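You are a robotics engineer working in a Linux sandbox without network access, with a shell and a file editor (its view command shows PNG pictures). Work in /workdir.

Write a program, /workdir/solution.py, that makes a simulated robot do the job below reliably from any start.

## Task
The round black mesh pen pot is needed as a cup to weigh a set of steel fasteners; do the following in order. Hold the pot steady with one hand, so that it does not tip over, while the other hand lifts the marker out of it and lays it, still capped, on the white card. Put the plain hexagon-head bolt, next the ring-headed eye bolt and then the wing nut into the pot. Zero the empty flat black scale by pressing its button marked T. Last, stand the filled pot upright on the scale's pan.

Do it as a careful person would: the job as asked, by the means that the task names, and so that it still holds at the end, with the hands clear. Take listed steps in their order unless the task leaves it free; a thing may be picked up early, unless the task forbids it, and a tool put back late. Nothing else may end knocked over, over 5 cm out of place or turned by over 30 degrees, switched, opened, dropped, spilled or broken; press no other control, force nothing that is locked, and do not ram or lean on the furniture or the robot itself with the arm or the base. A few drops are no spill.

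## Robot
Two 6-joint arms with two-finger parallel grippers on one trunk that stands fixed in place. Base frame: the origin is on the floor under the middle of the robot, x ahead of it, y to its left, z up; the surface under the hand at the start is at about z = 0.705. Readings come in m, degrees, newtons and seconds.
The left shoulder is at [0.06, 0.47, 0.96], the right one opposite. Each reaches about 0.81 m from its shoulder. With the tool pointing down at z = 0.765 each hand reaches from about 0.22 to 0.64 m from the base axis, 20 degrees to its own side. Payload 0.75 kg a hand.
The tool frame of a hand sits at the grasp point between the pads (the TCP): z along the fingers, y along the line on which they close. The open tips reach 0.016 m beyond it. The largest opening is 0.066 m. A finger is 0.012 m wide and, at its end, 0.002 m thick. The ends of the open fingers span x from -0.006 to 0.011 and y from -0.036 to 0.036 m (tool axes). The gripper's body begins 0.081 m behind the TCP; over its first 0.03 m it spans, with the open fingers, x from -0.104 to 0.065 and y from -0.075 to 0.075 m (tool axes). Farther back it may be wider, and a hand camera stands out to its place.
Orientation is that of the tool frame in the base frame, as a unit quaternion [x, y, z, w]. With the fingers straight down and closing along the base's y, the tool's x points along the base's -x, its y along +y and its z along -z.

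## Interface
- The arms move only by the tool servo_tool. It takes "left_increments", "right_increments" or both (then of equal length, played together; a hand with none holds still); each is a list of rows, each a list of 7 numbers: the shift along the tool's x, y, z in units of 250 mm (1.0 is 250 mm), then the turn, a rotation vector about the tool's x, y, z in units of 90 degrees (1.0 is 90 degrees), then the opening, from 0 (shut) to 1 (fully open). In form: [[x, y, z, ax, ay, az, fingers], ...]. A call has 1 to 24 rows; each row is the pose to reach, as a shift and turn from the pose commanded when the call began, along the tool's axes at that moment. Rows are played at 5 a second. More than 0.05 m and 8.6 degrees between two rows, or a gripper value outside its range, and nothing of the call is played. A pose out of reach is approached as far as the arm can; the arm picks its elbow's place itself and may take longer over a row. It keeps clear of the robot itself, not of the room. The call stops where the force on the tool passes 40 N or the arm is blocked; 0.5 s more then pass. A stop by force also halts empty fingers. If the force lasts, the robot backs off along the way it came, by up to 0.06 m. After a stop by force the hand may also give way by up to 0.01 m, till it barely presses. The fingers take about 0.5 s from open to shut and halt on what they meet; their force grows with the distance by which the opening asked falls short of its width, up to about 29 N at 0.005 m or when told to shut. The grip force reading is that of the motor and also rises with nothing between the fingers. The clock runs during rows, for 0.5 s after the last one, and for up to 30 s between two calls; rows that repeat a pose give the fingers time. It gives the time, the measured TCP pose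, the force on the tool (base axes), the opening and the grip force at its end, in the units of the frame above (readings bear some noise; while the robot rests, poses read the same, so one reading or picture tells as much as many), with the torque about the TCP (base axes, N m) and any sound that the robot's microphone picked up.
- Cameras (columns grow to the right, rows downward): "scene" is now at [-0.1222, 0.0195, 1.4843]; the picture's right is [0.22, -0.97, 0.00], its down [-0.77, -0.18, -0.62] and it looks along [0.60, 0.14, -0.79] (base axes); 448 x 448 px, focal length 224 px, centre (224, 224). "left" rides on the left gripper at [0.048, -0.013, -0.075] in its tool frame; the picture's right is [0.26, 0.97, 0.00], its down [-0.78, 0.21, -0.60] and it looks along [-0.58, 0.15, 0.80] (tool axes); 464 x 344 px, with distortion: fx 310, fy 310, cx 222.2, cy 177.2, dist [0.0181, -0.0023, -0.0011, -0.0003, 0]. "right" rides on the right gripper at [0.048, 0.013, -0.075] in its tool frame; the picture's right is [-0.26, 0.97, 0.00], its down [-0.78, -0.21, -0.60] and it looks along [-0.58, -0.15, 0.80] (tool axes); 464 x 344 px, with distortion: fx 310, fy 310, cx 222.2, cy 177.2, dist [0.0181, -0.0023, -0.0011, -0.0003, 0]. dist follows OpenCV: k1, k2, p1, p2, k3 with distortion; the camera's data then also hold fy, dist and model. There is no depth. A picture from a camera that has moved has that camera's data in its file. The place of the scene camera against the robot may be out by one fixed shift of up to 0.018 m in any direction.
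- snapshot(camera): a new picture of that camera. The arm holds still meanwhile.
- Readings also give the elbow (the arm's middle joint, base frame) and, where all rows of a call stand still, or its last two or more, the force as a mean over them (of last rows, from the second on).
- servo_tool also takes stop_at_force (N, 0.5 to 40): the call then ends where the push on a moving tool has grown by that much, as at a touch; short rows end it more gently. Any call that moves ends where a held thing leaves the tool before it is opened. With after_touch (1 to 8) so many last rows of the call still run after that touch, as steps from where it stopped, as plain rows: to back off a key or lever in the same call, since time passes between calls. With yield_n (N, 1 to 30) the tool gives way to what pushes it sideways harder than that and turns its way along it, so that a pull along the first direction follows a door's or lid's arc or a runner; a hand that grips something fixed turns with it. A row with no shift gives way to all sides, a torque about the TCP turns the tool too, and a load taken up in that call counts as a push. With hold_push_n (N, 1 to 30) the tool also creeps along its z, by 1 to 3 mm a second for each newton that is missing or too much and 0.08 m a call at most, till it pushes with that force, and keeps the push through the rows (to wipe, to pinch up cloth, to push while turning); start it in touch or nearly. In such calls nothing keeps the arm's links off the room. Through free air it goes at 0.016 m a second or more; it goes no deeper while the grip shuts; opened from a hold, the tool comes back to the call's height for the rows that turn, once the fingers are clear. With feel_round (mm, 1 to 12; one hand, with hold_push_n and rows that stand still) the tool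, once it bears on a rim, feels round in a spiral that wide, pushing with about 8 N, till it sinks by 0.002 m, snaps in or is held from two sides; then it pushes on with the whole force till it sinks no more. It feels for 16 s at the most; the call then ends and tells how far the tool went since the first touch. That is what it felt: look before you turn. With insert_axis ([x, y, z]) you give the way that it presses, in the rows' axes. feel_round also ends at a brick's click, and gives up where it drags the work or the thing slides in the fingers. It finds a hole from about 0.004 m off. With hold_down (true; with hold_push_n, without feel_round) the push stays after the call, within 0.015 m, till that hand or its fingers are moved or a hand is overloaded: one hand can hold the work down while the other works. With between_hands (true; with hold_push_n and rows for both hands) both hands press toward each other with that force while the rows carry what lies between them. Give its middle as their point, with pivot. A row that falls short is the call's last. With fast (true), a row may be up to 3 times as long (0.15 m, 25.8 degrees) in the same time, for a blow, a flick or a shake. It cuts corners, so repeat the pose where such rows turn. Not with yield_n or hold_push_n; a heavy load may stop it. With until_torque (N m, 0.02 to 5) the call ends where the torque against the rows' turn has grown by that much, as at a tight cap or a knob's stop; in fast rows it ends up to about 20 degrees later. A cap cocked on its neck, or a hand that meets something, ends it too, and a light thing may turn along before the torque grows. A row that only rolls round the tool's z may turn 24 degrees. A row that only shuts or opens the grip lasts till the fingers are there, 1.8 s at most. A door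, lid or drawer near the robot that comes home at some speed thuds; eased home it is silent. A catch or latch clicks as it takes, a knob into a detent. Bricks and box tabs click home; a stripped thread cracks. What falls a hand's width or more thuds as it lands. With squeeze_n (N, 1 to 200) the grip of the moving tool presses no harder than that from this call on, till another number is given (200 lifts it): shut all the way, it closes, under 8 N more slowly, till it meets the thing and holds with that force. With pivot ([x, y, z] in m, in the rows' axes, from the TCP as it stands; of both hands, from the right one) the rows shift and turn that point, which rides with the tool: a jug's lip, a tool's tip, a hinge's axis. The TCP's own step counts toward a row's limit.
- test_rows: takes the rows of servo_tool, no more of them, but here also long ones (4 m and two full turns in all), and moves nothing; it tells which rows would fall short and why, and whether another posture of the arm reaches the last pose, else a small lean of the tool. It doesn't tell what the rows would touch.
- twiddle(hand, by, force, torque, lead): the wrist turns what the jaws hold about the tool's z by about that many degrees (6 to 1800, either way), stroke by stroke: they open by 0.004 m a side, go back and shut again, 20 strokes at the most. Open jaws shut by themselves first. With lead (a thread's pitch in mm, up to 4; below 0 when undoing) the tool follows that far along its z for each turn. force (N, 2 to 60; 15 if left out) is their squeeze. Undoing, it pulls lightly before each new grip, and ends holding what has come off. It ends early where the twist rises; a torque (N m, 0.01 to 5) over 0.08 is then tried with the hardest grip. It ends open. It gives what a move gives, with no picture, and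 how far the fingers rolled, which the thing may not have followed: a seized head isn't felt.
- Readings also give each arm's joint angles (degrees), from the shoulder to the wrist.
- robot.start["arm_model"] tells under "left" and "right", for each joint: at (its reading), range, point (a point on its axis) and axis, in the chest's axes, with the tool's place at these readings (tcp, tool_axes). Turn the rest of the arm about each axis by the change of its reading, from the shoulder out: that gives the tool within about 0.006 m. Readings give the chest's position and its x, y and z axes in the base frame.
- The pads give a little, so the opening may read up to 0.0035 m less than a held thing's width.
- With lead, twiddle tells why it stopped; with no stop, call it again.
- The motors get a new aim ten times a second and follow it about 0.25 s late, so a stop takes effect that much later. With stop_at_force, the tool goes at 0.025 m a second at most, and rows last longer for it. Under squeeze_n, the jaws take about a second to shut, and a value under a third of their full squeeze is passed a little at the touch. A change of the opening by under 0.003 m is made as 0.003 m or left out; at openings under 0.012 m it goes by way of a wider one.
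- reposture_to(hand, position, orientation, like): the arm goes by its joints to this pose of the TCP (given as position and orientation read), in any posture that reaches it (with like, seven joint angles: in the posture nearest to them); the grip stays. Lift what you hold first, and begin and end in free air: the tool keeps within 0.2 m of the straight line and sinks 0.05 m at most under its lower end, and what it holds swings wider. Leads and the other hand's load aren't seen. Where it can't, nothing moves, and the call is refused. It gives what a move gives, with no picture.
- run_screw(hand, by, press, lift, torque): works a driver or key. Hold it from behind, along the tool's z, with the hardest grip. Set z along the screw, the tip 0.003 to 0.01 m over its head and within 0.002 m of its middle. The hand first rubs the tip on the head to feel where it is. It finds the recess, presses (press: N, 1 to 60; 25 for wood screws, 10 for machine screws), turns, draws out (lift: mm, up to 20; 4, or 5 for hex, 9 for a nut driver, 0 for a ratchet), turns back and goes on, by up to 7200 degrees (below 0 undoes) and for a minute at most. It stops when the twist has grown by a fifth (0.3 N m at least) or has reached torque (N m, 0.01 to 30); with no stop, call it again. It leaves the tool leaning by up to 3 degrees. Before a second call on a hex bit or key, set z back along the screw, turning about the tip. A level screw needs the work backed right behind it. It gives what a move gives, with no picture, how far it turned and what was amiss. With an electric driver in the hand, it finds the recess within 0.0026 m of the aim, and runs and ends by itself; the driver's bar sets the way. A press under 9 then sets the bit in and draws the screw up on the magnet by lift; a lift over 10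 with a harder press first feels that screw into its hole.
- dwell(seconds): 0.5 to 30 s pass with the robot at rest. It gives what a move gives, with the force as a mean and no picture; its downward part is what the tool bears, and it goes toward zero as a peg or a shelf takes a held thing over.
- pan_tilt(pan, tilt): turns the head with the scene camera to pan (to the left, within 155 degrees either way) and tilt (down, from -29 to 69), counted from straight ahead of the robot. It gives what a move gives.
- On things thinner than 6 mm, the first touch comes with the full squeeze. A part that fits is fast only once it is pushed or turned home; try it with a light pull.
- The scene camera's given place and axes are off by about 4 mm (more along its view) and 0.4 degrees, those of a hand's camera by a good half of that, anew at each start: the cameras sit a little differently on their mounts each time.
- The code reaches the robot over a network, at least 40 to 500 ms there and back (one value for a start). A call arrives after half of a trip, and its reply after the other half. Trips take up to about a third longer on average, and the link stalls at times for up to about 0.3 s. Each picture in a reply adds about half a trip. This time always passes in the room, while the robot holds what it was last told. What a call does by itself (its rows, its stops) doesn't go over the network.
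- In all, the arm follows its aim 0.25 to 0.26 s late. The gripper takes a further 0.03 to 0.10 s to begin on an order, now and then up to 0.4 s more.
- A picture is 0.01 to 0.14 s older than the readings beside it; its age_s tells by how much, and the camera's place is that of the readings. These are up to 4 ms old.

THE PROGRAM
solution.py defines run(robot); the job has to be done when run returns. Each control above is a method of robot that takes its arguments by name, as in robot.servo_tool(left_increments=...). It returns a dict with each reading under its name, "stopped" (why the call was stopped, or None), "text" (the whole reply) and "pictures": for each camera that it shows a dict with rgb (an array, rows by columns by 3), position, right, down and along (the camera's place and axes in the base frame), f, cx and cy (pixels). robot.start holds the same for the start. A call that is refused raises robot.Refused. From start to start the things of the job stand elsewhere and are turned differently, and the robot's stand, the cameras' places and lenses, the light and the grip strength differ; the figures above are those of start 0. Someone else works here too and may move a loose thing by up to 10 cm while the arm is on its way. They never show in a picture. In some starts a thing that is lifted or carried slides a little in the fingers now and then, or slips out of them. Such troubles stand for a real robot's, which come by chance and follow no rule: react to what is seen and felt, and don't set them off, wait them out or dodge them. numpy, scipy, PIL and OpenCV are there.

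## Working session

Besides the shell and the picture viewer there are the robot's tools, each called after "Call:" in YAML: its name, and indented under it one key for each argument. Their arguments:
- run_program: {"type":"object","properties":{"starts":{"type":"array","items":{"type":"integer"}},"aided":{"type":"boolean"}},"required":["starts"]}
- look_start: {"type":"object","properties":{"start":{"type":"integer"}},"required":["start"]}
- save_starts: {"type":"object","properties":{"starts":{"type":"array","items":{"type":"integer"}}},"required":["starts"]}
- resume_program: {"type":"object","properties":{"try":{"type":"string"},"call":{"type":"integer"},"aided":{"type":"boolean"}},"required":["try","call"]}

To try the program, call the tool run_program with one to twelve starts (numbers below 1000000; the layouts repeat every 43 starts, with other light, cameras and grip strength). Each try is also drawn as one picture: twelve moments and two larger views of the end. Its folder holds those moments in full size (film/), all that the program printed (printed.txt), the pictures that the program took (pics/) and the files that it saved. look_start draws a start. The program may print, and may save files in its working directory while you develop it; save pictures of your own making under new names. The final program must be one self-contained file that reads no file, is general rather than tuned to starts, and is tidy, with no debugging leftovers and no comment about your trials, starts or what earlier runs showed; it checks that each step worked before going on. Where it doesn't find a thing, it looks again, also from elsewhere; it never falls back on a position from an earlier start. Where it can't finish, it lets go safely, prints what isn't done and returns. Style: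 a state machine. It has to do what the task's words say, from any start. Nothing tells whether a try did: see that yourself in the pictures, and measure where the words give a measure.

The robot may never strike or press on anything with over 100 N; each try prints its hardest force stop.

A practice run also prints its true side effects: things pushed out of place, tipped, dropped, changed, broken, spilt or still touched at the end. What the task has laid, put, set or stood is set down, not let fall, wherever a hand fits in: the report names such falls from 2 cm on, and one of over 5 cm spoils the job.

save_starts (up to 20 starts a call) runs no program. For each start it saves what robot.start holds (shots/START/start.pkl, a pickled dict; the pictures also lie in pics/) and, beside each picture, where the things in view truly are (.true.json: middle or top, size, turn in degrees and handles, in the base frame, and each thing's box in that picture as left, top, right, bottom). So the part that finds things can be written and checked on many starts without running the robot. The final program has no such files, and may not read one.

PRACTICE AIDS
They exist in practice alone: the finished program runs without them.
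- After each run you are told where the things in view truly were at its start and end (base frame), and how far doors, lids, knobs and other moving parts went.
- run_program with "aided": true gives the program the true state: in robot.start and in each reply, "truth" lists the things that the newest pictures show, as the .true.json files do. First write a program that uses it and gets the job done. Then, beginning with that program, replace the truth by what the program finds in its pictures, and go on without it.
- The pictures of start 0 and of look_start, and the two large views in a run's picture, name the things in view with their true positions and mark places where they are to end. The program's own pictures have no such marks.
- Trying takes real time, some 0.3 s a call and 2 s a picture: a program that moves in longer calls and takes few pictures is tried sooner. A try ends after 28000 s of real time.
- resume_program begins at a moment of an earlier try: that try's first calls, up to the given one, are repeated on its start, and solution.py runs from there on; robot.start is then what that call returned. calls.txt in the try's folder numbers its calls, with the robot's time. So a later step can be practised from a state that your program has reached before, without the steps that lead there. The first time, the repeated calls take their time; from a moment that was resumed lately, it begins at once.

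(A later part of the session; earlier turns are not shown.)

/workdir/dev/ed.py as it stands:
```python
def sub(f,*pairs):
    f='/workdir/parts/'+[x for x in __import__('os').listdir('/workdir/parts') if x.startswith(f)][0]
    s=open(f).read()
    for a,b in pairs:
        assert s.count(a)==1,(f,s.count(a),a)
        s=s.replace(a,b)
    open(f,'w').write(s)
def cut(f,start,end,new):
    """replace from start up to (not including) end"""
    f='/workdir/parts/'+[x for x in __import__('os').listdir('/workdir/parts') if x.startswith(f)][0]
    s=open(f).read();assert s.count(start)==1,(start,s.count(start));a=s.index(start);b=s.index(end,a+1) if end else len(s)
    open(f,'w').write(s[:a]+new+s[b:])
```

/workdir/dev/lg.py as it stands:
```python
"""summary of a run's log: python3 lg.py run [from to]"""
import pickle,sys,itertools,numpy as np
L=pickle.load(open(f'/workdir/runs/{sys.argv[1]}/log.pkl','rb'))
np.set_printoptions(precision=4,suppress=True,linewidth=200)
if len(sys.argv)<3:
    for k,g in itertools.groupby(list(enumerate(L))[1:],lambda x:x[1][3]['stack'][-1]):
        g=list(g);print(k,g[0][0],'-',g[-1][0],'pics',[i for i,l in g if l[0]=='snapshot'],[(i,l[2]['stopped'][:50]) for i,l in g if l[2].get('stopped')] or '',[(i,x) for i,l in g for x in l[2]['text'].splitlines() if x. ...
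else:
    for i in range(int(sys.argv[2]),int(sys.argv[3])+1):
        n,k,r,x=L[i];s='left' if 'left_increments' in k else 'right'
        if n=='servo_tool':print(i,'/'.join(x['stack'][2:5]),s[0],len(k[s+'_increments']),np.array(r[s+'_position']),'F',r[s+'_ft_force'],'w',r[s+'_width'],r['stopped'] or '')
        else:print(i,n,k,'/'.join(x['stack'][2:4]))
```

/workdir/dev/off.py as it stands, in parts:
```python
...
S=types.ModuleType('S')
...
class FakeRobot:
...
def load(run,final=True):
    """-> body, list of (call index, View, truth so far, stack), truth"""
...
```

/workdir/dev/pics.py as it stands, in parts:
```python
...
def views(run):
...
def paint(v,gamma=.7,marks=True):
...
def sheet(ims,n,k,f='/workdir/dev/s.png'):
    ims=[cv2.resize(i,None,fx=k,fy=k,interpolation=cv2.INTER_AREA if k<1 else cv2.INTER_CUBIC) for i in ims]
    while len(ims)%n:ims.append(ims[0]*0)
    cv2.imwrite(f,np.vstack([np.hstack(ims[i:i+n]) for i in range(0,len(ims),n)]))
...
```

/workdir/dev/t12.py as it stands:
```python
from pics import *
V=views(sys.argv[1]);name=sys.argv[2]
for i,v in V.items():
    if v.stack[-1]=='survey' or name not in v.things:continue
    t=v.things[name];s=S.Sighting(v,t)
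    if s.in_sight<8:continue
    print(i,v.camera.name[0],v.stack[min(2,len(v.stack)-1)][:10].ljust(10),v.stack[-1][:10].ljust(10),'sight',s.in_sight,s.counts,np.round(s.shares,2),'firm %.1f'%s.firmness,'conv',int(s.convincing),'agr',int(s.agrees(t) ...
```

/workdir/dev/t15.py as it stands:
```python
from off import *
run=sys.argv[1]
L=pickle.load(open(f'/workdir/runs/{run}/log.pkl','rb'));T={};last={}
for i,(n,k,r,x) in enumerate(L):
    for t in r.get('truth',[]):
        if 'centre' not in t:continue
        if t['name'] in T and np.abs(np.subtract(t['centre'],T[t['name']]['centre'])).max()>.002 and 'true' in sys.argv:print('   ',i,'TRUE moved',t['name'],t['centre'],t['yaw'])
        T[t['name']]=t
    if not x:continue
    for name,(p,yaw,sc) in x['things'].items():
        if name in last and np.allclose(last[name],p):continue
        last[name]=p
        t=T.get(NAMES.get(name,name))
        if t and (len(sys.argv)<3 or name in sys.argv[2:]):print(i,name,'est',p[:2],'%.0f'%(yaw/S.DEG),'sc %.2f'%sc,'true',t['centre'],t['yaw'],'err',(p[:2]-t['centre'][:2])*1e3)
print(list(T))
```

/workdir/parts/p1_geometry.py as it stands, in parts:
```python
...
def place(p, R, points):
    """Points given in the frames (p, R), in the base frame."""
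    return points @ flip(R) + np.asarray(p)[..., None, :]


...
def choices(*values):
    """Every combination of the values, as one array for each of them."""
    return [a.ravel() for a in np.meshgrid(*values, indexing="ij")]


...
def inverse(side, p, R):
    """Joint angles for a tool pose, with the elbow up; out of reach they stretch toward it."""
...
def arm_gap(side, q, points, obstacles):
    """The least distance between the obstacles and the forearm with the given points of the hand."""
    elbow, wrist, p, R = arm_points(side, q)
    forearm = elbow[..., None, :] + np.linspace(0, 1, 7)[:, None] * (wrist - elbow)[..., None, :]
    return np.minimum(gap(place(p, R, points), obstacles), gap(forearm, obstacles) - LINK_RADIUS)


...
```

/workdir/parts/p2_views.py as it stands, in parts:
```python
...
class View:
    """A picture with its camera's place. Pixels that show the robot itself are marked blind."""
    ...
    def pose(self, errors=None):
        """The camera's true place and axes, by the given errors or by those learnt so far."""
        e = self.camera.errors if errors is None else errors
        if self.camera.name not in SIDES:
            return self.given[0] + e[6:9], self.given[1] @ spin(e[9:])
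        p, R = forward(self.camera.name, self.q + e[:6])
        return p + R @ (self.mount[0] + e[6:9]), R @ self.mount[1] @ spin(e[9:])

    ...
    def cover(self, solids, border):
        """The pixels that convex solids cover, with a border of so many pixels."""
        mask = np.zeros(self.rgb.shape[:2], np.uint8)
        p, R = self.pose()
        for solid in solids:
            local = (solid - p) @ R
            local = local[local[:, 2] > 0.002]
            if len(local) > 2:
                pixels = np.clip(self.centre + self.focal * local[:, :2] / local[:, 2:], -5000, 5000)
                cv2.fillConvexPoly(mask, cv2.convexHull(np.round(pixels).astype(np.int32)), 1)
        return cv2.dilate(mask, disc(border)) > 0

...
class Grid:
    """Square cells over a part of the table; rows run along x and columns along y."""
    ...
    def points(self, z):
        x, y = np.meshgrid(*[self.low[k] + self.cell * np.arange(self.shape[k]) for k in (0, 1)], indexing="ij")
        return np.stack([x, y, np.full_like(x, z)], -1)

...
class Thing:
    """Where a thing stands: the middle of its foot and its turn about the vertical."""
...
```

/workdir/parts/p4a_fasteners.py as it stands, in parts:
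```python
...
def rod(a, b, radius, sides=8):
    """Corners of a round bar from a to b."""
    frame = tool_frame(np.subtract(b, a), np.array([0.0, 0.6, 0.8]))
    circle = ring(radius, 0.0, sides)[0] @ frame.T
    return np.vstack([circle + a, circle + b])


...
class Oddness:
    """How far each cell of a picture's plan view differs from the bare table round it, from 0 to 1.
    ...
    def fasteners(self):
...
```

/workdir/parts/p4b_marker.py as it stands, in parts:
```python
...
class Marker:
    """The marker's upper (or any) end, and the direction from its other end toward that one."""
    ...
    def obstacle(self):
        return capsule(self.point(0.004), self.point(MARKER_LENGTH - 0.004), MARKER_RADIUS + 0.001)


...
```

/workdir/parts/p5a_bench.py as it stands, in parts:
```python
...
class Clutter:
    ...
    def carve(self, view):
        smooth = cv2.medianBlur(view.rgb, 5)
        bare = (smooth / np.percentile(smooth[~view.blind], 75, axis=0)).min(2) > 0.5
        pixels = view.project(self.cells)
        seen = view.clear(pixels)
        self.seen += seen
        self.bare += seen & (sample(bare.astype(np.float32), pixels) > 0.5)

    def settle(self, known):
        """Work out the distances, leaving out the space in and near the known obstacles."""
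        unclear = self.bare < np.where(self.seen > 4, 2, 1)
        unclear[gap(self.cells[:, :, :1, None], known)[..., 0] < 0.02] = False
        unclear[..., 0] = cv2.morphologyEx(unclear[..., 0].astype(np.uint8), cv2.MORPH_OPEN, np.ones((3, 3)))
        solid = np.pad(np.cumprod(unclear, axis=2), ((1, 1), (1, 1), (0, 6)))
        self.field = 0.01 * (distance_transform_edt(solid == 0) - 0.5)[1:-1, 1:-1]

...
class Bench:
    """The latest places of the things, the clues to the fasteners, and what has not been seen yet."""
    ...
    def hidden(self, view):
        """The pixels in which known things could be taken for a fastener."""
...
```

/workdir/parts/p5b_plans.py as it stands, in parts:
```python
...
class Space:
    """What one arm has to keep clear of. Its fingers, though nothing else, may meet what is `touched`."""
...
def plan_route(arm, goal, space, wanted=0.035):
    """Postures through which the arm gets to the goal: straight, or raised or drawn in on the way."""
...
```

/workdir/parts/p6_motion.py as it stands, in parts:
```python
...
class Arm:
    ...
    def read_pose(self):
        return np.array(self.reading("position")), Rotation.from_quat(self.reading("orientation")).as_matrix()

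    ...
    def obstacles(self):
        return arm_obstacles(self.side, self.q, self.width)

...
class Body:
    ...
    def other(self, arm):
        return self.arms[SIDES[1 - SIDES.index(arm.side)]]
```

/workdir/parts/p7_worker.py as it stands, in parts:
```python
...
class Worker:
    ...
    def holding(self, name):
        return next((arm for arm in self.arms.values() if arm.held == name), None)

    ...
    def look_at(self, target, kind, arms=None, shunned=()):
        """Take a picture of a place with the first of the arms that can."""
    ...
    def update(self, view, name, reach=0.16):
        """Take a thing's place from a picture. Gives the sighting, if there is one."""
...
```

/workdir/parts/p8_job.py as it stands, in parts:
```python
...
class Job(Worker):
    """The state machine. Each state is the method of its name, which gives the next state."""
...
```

View /workdir/dev/s.png

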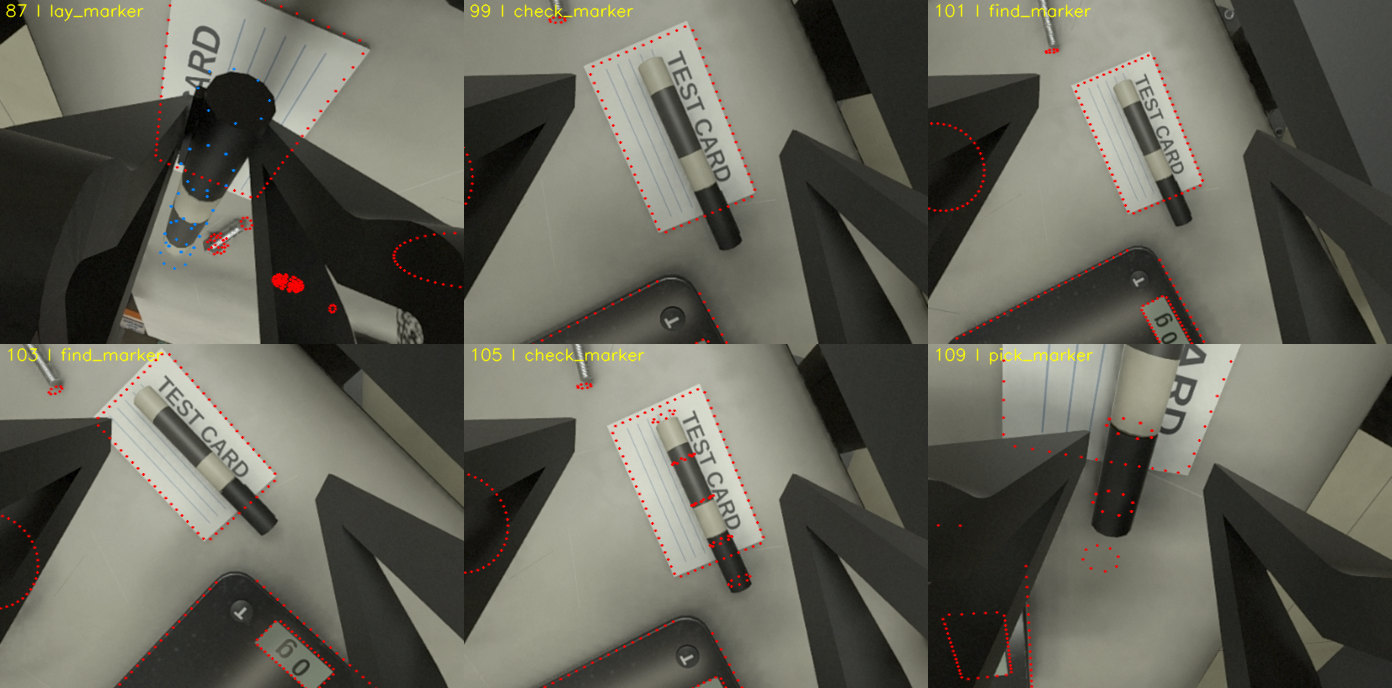

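```bash
cd /workdir/dev && cat >> off.py <<'E'
def job_at(run,at):
    """a Job rebuilt as it was just before call `at`+1 (clutter from the pictures so far)"""
    L=pickle.load(open(f'/workdir/runs/{run}/log.pkl','rb'));r=FakeRobot(L[0][2]);r.Refused=KeyError;j=S.Job(r);b=j.body;V=[]
    for c,v in b.cameras.items():v.errors,v.calibrated=L[-1][3]['errors'][c]
    for i,(n,k,r,x) in enumerate(L[:at+1]):
        b.readings.update(r)
        if x:
            for s,a in b.arms.items():a.held,a.load=x['arms'][s]
        if n=='snapshot':V.append(S.View(b.cameras[k['camera']],r['pictures'][k['camera']],b.arms))
    x=L[min(at+1,len(L)-1)][3]
    j.things.update({n:S.Thing(n,t[0],t[1],t[2],t[0][2]) for n,t in x['things'].items()});j.bench.marker=x['marker'] and S.Marker(*x['marker'])
    for s,a in b.arms.items():a.held,a.load=x['arms'][s];a.command=a.read_pose();a.order=0 if a.held else a.width
    for v in V:j.bench.clutter.carve(v)
    j.bench.clutter.settle([j.bench.obstacle(n) for n in('pot','scale') if n in j.things]);j.views=V
    return j
E
cat > t19.py <<'E'
from off import *
for run,at in(('012_start52',50),('012_start48',55),('012_start58',52)):
    j=job_at(run,at);h=j.holding('pot');arm=j.body.other(h);print(run,'holder',h.side,h.pose[0],h.pose[1][:,2],'arm q',arm.q/S.DEG,arm.pose[0])
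    def go(a,p,R):
        goal=S.inverse(a.side,p,R);print(' goal',p,goal/S.DEG)
        ob=[S.DECK,S.table_top,*h.obstacles(),*j.bench.obstacles()]
        fine=np.linspace(a.q,goal,12);print(' gaps',S.arm_gap(a.side,fine,a.points(),ob))
        print([round(float(S.arm_gap(a.side,fine,a.points(),[o]).min()),3) for o in ob])
        print(S.plan_route(a,goal,S.Space(a.side,ob,j.bench.clutter))/S.DEG)
        raise KeyError
    j.go=go
    try:j.look_at(j.things['pot'].p,'pot',[arm],[j.bench.marker.axis])
    except Exception as e:print(repr(e))
E
python3 t19.py
```

```text
012_start52 holder right [ 0.487 -0.038  0.8  ] [-0.129  0.631 -0.765] arm q [ -6.    -28.611 119.662  -0.745  81.034  -7.777] [0.294 0.443 1.049]
 goal [ 0.428 -0.002  0.859] [ -42.151   37.64    95.978 -105.477   32.42   -18.842]
 gaps [0.221 0.221 0.224 0.228 0.231 0.207 0.165 0.124 0.083 0.042 0.013 0.023]
[0.152, 0.099, 0.042, 0.013, 0.096, 0.093, 0.058, 0.041, 0.025, 0.339, 0.13, 0.081, 0.036, 0.198, 0.159, 0.158, 0.023]
NoWay('the left arm has no clear way')
012_start48 holder right [ 0.487 -0.044  0.8  ] [-0.138  0.625 -0.768] arm q [ -6.958 -28.37  118.752  -1.205  80.03  -10.981] [0.301 0.436 1.053]
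 goal [ 0.429 -0.008  0.859] [ -42.666   38.345   94.526 -104.838   31.863  -20.013]
 gaps [0.227 0.228 0.231 0.234 0.237 0.208 0.166 0.125 0.084 0.042 0.012 0.023]
[0.153, 0.099, 0.041, 0.012, 0.096, 0.092, 0.058, 0.041, 0.025, 0.337, 0.129, 0.081, 0.036, 0.167, 0.213, 0.295, 0.023]
NoWay('the left arm has no clear way')
012_start58 holder left [0.532 0.041 0.799] [-0.136 -0.631 -0.764] arm q [  6.494 -28.121 119.041   0.031  80.53    6.495] [ 0.299 -0.443  1.05 ]
 goal [0.475 0.009 0.859] [39.003 43.466 84.012 93.51  33.775 30.666]
 gaps [0.225 0.231 0.239 0.247 0.254 0.222 0.177 0.133 0.089 0.046 0.014 0.022]
[0.196, 0.099, 0.038, 0.014, 0.094, 0.089, 0.058, 0.04, 0.024, 0.325, 0.126, 0.209, 0.036, 0.145, 0.181, 0.106, 0.022]
NoWay('the right arm has no clear way')
```

```bash
cd /workdir/dev && cat > t20.py <<'E'
from off import *
import os
D=[]
for run in sorted(glob.glob('/workdir/runs/01[0-9]_*')):
    L=pickle.load(open(run+'/log.pkl','rb'))
    for i,(n,k,r,x) in enumerate(L):
        if n=='servo_tool':
            s='left' if 'left_increments' in k else 'right'
            q=np.array(r[s+'_joint angles']);q=np.delete(q,2) if len(q)==7 else q
            F=np.linalg.norm(r[s+'_ft_force'])
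            if r['stopped'] and 'force' in r['stopped']:print(run[-11:],i,'stop',q,L[i-1][2].get(s+'_joint angles'))
            if not {'lower','grip','push_down'}&set(x['stack']):D.append((q[2],q[4],F))
D=np.array(D)
for a in range(20,100,5):
    m=(D[:,0]>=a)&(D[:,0]<a+5)
    if m.any():print('q2',a,m.sum(),np.percentile(D[m,2],[50,90,100]))
for a in range(5,50,5):
    m=(D[:,1]>=a)&(D[:,1]<a+5)&(D[:,0]>50)
    if m.any():print('q4',a,m.sum(),np.percentile(D[m,2],[50,90,100]))
E
python3 t20.py
```

```text
012_start54 10 stop [  61.3   52.5   31.3  -31.6   81.5 -115.7] None
012_start54 11 stop [  59.7   49.9   35.2  -30.7   81.5 -111. ] [61.3, 52.5, 0.0, 31.3, -31.6, 81.5, -115.7]
012_start58 59 stop [ 30.4  56.1  37.3  42.2  72.1 -78.2] [30.4, 58.6, 0.0, 37.5, 42.4, 71.9, -78.1]
q2 20 1 [25.845 25.845 25.845]
q2 25 17 [31.17  35.512 36.603]
q2 30 20 [25.593 35.566 36.284]
q2 35 29 [29.897 34.646 36.115]
q2 40 37 [17.66  31.246 33.007]
q2 45 88 [19.532 29.749 34.88 ]
q2 50 163 [11.201 28.381 32.908]
q2 55 185 [10.478 25.744 30.771]
q2 60 154 [10.677 24.718 29.332]
q2 65 124 [16.124 24.72  27.192]
q2 70 127 [ 8.768 21.929 26.539]
q2 75 89 [13.662 22.534 24.794]
q2 80 81 [15.188 21.248 23.651]
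q2 85 74 [16.814 21.766 22.6  ]
q2 90 71 [10.258 18.16  22.099]
q2 95 81 [15.255 18.72  20.16 ]
q4 10 2 [13.72  15.862 16.398]
q4 15 6 [14.651 19.276 19.282]
q4 20 38 [18.465 22.719 25.287]
q4 25 60 [15.278 24.529 28.264]
q4 30 142 [ 9.957 21.383 25.748]
q4 35 126 [13.909 22.783 29.275]
q4 40 125 [14.117 21.088 29.297]
q4 45 120 [12.467 22.516 29.807]
```

```bash
cd /workdir/dev && python3 t15.py 012_start58 bolt true | grep " bolt" | grep -v eye | head -5; python3 pics.py 012_start58 4 .75 118 121 123 125 127 129 131 133 136 139 142 147
```

```text
42 bolt est [ 0.288 -0.057] 130 sc 0.88 true [0.292, -0.057, 0.714] 130.0 err [-4.  0.]
148 bolt est [ 0.289 -0.058] 130 sc 0.85 true [0.292, -0.057, 0.714] 130.0 err [-3. -1.]
    158 TRUE moved bolt [0.294, -0.054, 0.714] 140.0
    159 TRUE moved bolt [0.292, -0.057, 0.788] 139.0
    160 TRUE moved bolt [0.446, 0.022, 0.846] -48.0Traceback (most recent call last):
  File "/workdir/dev/t15.py", line 7, in <module>
    if t['name'] in T and np.abs(np.subtract(t['centre'],T[t['name']]['centre'])).max()>.002 and 'true' in sys.argv:print('   ',i,'TRUE moved',t['name'],t['centre'],t['yaw'])
                                                                                                                                                                     ~^^^^^^^
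KeyError: 'yaw'
```

View /workdir/dev/s.png

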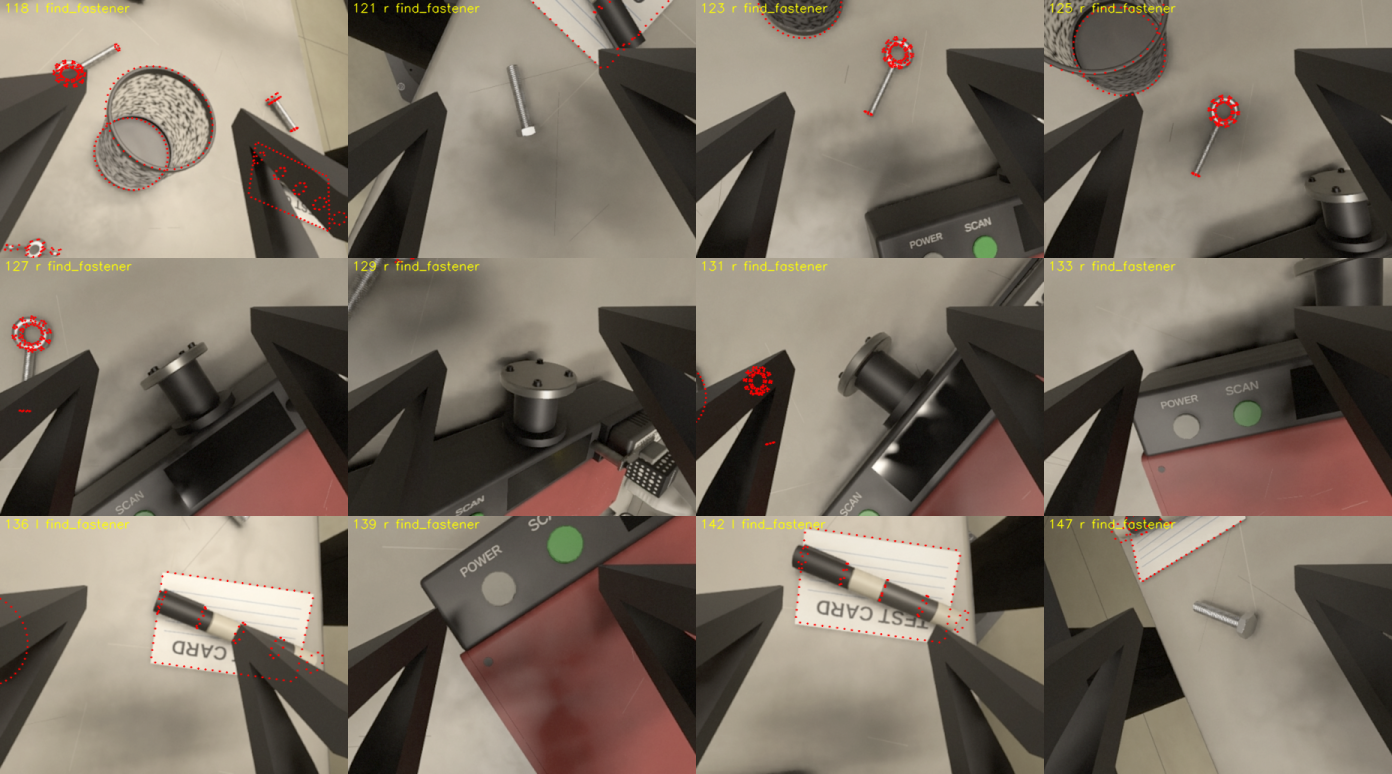

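```bash
cd /workdir/dev && sed -i "s/t\['centre'\],t\['yaw'\])$/t['centre'],t.get('yaw'))/" t15.py && cat > t21.py <<'E'
from pics import *
V=views(sys.argv[1]);ims=[]
for i in map(int,sys.argv[2:]):
    v=V[i];b=S.Bench();b.things=v.things;b.marker=v.marker
    o=S.Oddness(v,S.Grid(*S.WORK_AREA,.001),b.hidden(v))
    print(i,[(t.name,t.p[:2],round(float(t.score),2),t.whole) for t in o.fasteners()])
    p,R=v.pose();c=p+R[:,2]*(S.TABLE-p[2])/R[2,2];k=((c[:2]-o.grid.low)/.001).astype(int)
    im=np.dstack([o.odd,o.valid*.3+o.odd*.7,o.glints*1.])
    im=np.pad(im,((200,200),(200,200),(0,0)))[k[0]+200-86:k[0]+200+86,k[1]+200-116:k[1]+200+116]
    ims+=[paint(v,marks=False),cv2.resize((im*255).astype(np.uint8),(464,344))]
sheet(ims,4,.75)
E
python3 t21.py 012_start58 121 123 125 147
```

```text
121 []
123 [('eye bolt', array([ 0.565, -0.062]), 0.89, np.True_)]
125 [('eye bolt', array([ 0.565, -0.061]), 0.83, np.True_), ('bolt', array([ 0.679, -0.13 ]), 0.74, np.False_)]
147 [('bolt', array([ 0.289, -0.058]), 0.85, np.True_)]
```

View /workdir/dev/s.png

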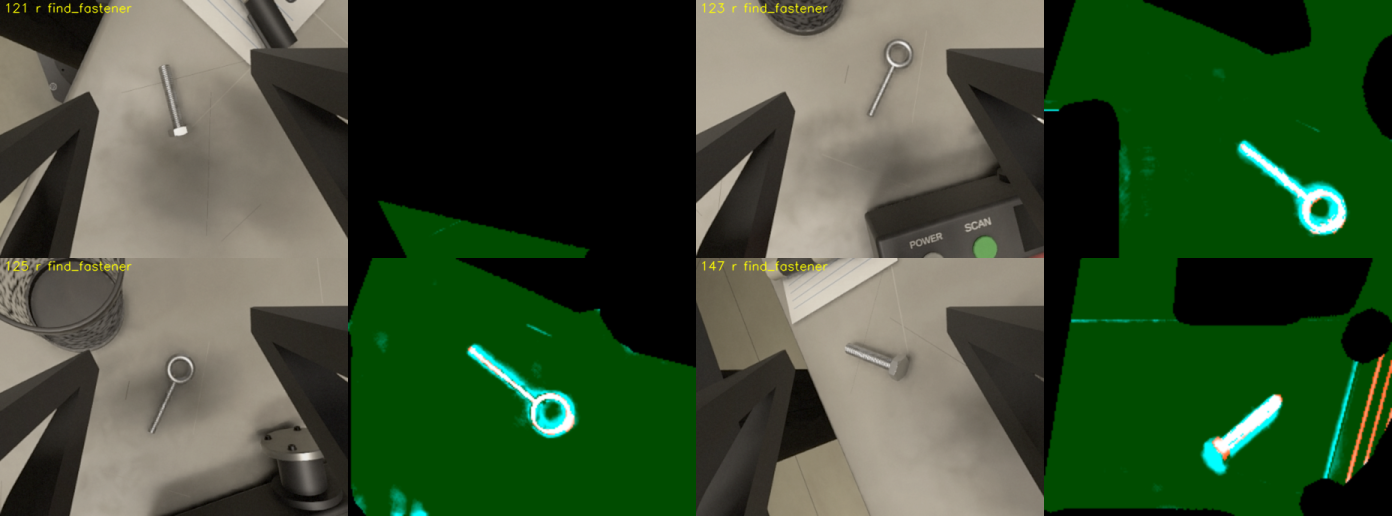

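```bash
cd /workdir/dev && python3 - <<'E'
from pics import *
V=views('012_start58');v=V[121];print(v.blind.mean(),v.pose())
for n,t in v.things.items():
    b=S.Bench();b.things={n:t};print(n,t.p,b.hidden(v).mean())
pot=v.things['pot'];p,R=v.pose();l=(S.rod(pot.p,pot.p+S.POT_HEIGHT*S.UP,.042,16)-p)@R;print(l[:,2].min())
sc=v.things['scale'];c=S.place(sc.p,sc.axes,np.stack(S.choices((-1,1),(-1,1),(0,1)),-1)*(*S.SCALE_HALF,.021));l=(c-p)@R;print(l,v.centre+v.focal*l[:,:2]/l[:,2:])
E
```

```text
0.8704265236567763 (array([ 0.289, -0.066,  0.903]), array([[ 0.89 ,  0.453,  0.044],
       [ 0.455, -0.886, -0.088],
       [-0.001,  0.099, -0.995]]))
scale [0.467 0.282 0.705] 0.0
card [0.287 0.049 0.705] 0.019264985966319165
pot [0.5   0.034 0.705] 0.0
wing nut [0.574 0.131 0.705] 0.0
eye bolt [ 0.565 -0.059  0.705] 0.0
marker [0.283 0.053 0.705] 0.018212459903769046
0.09587555713843007
[[ 0.181 -0.222  0.177]
 [ 0.181 -0.22   0.156]
 [ 0.259 -0.372  0.162]
 [ 0.259 -0.37   0.141]
 [ 0.377 -0.122  0.187]
 [ 0.377 -0.12   0.166]
 [ 0.455 -0.272  0.172]
 [ 0.455 -0.27   0.151]] [[ 539.942 -211.256]
 [ 582.49  -259.192]
 [ 717.834 -535.474]
 [ 791.27  -636.559]
 [ 848.543  -25.02 ]
 [ 927.501  -46.647]
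 [1043.239 -314.551]
 [1157.03  -378.464]]
```

```bash
cd /workdir/dev && cat > t22.py <<'E'
from pics import *
out={}
for run in sys.argv[2:]:
    for i,v in views(run).items():out[run,i]=v.blind.mean()
pickle.dump(out,open(sys.argv[1],'wb'))
E
python3 t22.py /tmp/a.pkl 012_start58 012_start45 012_start55 && python3 - <<'E'
from ed import *
sub('p2',('pixels = np.clip(self.centre + self.focal * local[:, :2] / local[:, 2:], -5000, 5000)','pixels = self.centre + self.focal * local[:, :2] / local[:, 2:]'))
E
python3 t22.py /tmp/b.pkl 012_start58 012_start45 012_start55 && python3 - <<'E'
import pickle
a=pickle.load(open('/tmp/a.pkl','rb'));b=pickle.load(open('/tmp/b.pkl','rb'))
print([(k,round(a[k],2),round(b[k],2)) for k in a if abs(a[k]-b[k])>.01],len(a),max(b.values()))
E
python3 lg.py 012_start45 | cut -c1-150;python3 lg.py 012_start55 | cut -c1-150 | sed -n 7,30p; python3 t15.py 012_start55 true | grep -v "cap\|battery\|marker" | awk '$1>140 && $1<215' | cut -c1-90 | head -40
```

```text
[(('012_start58', 19), np.float64(0.55), np.float64(0.45)), (('012_start58', 31), np.float64(0.51), np.float64(0.46)), (('012_start58', 39), np.float64(0.8), np.float64(0.56)), (('012_start58', 121), np.float64(0.87), np.float64(0.31)), (('012_start58', 145), np.float64(0.34), np.float64(0.31)), (('012_start45', 72), np.float64(0.58), np.float64(0.53)), (('012_start55', 11), np.float64(0.5), np.float64(0.29)), (('012_start55', 18), np.float64(0.33), np.float64(0.31)), (('012_start55', 20), np.float64(0.59), np.float64(0.29)), (('012_start55', 39), np.float64(0.34), np.float64(0.32))] 177 0.7997631816359262
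survey 1 - 42 pics [4, 6, 9, 13, 15, 18, 20, 23, 26, 29, 31, 35, 37, 39, 42]  
hold_pot 43 - 50 pics [45]  
take_marker 51 - 62 pics [52, 54, 57]  
lay_marker 63 - 67 pics [66, 67]  
carefully 68 - 70 pics []  
lay_marker 71 - 92 pics [72, 73, 75, 77, 79, 82]  
check_marker 93 - 94 pics [94]  
let_go_of_pot 95 - 97 pics []  
find_fastener 98 - 101 pics [99, 101]  
pick_fastener 102 - 112 pics [104]  
insert_fastener 113 - 123 pics [115, 121]  
check_fastener 124 - 125 pics [125]  
find_fastener 126 - 127 pics [127]  
pick_fastener 128 - 137 pics [130]  
insert_fastener 138 - 141 pics [140, 141]  
carefully 142 - 143 pics []  
insert_fastener 144 - 157 pics [145, 150, 151, 155]  
check_fastener 158 - 159 pics [159]  
find_fastener 160 - 161 pics [161]  
pick_fastener 162 - 176 pics [165]  
insert_fastener 177 - 185 pics [179, 183]  
check_fastener 186 - 187 pics [187]  
zero_scale 188 - 203 pics [190, 191, 193, 197]  [(202, 'heard: click')]
weigh_pot 204 - 229 pics [206, 210, 211, 220, 221]  
check_pot 230 - 232 pics [232]  
leave 233 - 233 pics []  
find_fastener 98 - 101 pics [99, 101]  
pick_fastener 102 - 112 pics [104] [(112, 'stopped in row 9 (right hand): the held thing left')] 
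carefully 113 - 115 pics []  
find_fastener 116 - 118 pics [118]  
pick_fastener 119 - 134 pics [122]  
insert_fastener 135 - 143 pics [138, 141]  
check_fastener 144 - 145 pics [145]  
find_fastener 146 - 147 pics [147]  
pick_fastener 148 - 161 pics [150]  
insert_fastener 162 - 170 pics [164, 165, 168]  
check_fastener 171 - 172 pics [172]  
find_fastener 173 - 176 pics [174, 176]  
pick_fastener 177 - 190 pics [179]  
insert_fastener 191 - 202 pics [196, 200]  
check_fastener 203 - 204 pics [204]  
zero_scale 205 - 215 pics [207, 210]  [(214, 'heard: click')]
weigh_pot 216 - 239 pics [218, 222, 231]  
check_pot 240 - 242 pics [242]  
leave 243 - 243 pics []  
    142 TRUE moved pen pot [0.449, -0.148, 0.754] -89.0
    142 TRUE moved bolt [0.462, -0.149, 0.717] 87.0
    158 TRUE moved eye bolt [0.435, -0.26, 0.709] 27.0
    160 TRUE moved eye bolt [0.429, -0.251, 0.709] 0.0
    161 TRUE moved eye bolt [0.429, -0.253, 0.781] 0.0
    162 TRUE moved eye bolt [0.453, -0.147, 0.893] -19.0
    163 TRUE moved eye bolt [0.451, -0.146, 0.854] -16.0
    166 TRUE moved eye bolt [0.452, -0.147, 0.846] -16.0
    167 TRUE moved eye bolt [0.452, -0.149, 0.77] -17.0
    169 TRUE moved eye bolt [0.46, -0.148, 0.746] -12.0
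    170 TRUE moved eye bolt [0.459, -0.15, 0.746] -12.0
    172 TRUE moved bolt [0.461, -0.151, 0.717] 86.0
    185 TRUE moved wing nut [0.604, -0.104, 0.715] -20.0
    189 TRUE moved wing nut [0.606, -0.103, 0.715] 12.0
    190 TRUE moved wing nut [0.606, -0.107, 0.78] 12.0
    191 TRUE moved wing nut [0.455, -0.152, 0.845] 6.0
    192 TRUE moved wing nut [0.448, -0.152, 0.829] 6.0
    193 TRUE moved wing nut [0.45, -0.15, 0.828] 6.0
    197 TRUE moved wing nut [0.454, -0.149, 0.822] 6.0
    198 TRUE moved wing nut [0.453, -0.15, 0.819] 6.0
    199 TRUE moved wing nut [0.451, -0.15, 0.775] 6.0
    201 TRUE moved wing nut [0.426, -0.142, 0.718] 71.0
```

```bash
cd /workdir/dev && python3 t15.py 012_start55 bolt true | grep " bolt" | grep -v eye | head -12| cut -c1-100; python3 lg.py 012_start55 108 115; python3 t12.py 012_start45 card | head -12; python3 pics.py 012_start45 4 .75 66 67 72 75 79 82 140 145 190 193 210 220
```

```text
40 bolt est [ 0.24 -0.26] 194 sc 0.87 true [0.238, -0.26, 0.714] -167.0 err [2. 0.]
102 bolt est [ 0.242 -0.259] 194 sc 0.87 true [0.238, -0.26, 0.714] -167.0 err [4. 1.]
    111 TRUE moved bolt [0.239, -0.262, 0.714] -178.0
    112 TRUE moved bolt [0.215, -0.217, 0.71] 96.0
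119 bolt est [ 0.216 -0.216] 98 sc 0.78 true [0.215, -0.217, 0.71] 96.0 err [1. 1.]
    133 TRUE moved bolt [0.204, -0.216, 0.71] 68.0
    134 TRUE moved bolt [0.207, -0.221, 0.785] 70.0
    135 TRUE moved bolt [0.447, -0.154, 0.87] 79.0
    136 TRUE moved bolt [0.453, -0.152, 0.847] 79.0
    137 TRUE moved bolt [0.45, -0.153, 0.843] 79.0
    139 TRUE moved bolt [0.45, -0.153, 0.829] 79.0
    140 TRUE moved bolt [0.449, -0.155, 0.76] 79.0
108 lower/pick/pick_fastener r 3 [ 0.2399 -0.2624  0.7198] F [-7.1, -7.6, 11.2] w 0.0283 
109 lower/pick/pick_fastener r 3 [ 0.2399 -0.2623  0.7198] F [-1.0, -2.7, 17.5] w 0.0283 
110 pick/pick_fastener r 2 [ 0.2399 -0.2623  0.7198] F [-5.8, -6.4, 13.0] w 0.0283 
111 grip/pick/pick_fastener r 4 [ 0.2397 -0.2633  0.7197] F [2.5, -4.7, 13.2] w 0.0085 
112 rise/pick/pick_fastener r 9 [ 0.244  -0.2576  0.7971] F [-0.4, -0.2, -1.1] w 0.0 stopped in row 9 (right hand): the held thing left the tool; the commanded pose is now the measured one
113 recover/carefully r 4 [ 0.244  -0.2576  0.7971] F [-0.7, -1.2, 0.9] w 0.0 
114 release/recover/carefully r 4 [ 0.244  -0.2576  0.7971] F [-0.4, -0.3, -0.7] w 0.02 
115 rise/recover/carefully r 5 [ 0.2429 -0.2582  0.8271] F [0.7, -0.4, -9.4] w 0.02 
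66 l lay_marker lay_marker sight 31 [19] [0.61] firm 1.0 conv 0 agr 0 [0.054 0.874]
72 l locate     lay_marker sight 28 [28] [1.] firm 5.0 conv 0 agr 1 [-0.421  0.672]
73 s known      lay_marker sight 34 [34] [1.] firm 12.0 conv 1 agr 1 [-2.586  2.254]
75 l locate     lay_marker sight 21 [21] [1.] firm 0.0 conv 0 agr 1 [0.867 0.664]
77 s known      lay_marker sight 34 [34] [1.] firm 12.0 conv 1 agr 1 [ 0.258 -0.136]
79 l locate     lay_marker sight 39 [39] [1.] firm 17.0 conv 1 agr 1 [ 2.376 -1.415]
82 l lay_marker lay_marker sight 19 [19] [1.] firm 0.0 conv 0 agr 1 [-0.132 -0.058]
94 l check_mark check_mark sight 56 [51] [0.91] firm 15.0 conv 1 agr 1 [ 0.448 -3.637]
99 r locate     find_faste sight 9 [9] [1.] firm 0.0 conv 0 agr 1 [-0.298 -0.237]
104 r pick_faste pick_faste sight 10 [10] [1.] firm 5.0 conv 0 agr 1 [0.382 0.06 ]
121 s insert_fas insert_fas sight 34 [34] [1.] firm 12.0 conv 1 agr 1 [-1.053  1.774]
125 r locate     check_fast sight 9 [9] [1.] firm 0.0 conv 0 agr 1 [-0.421 -0.328]
```

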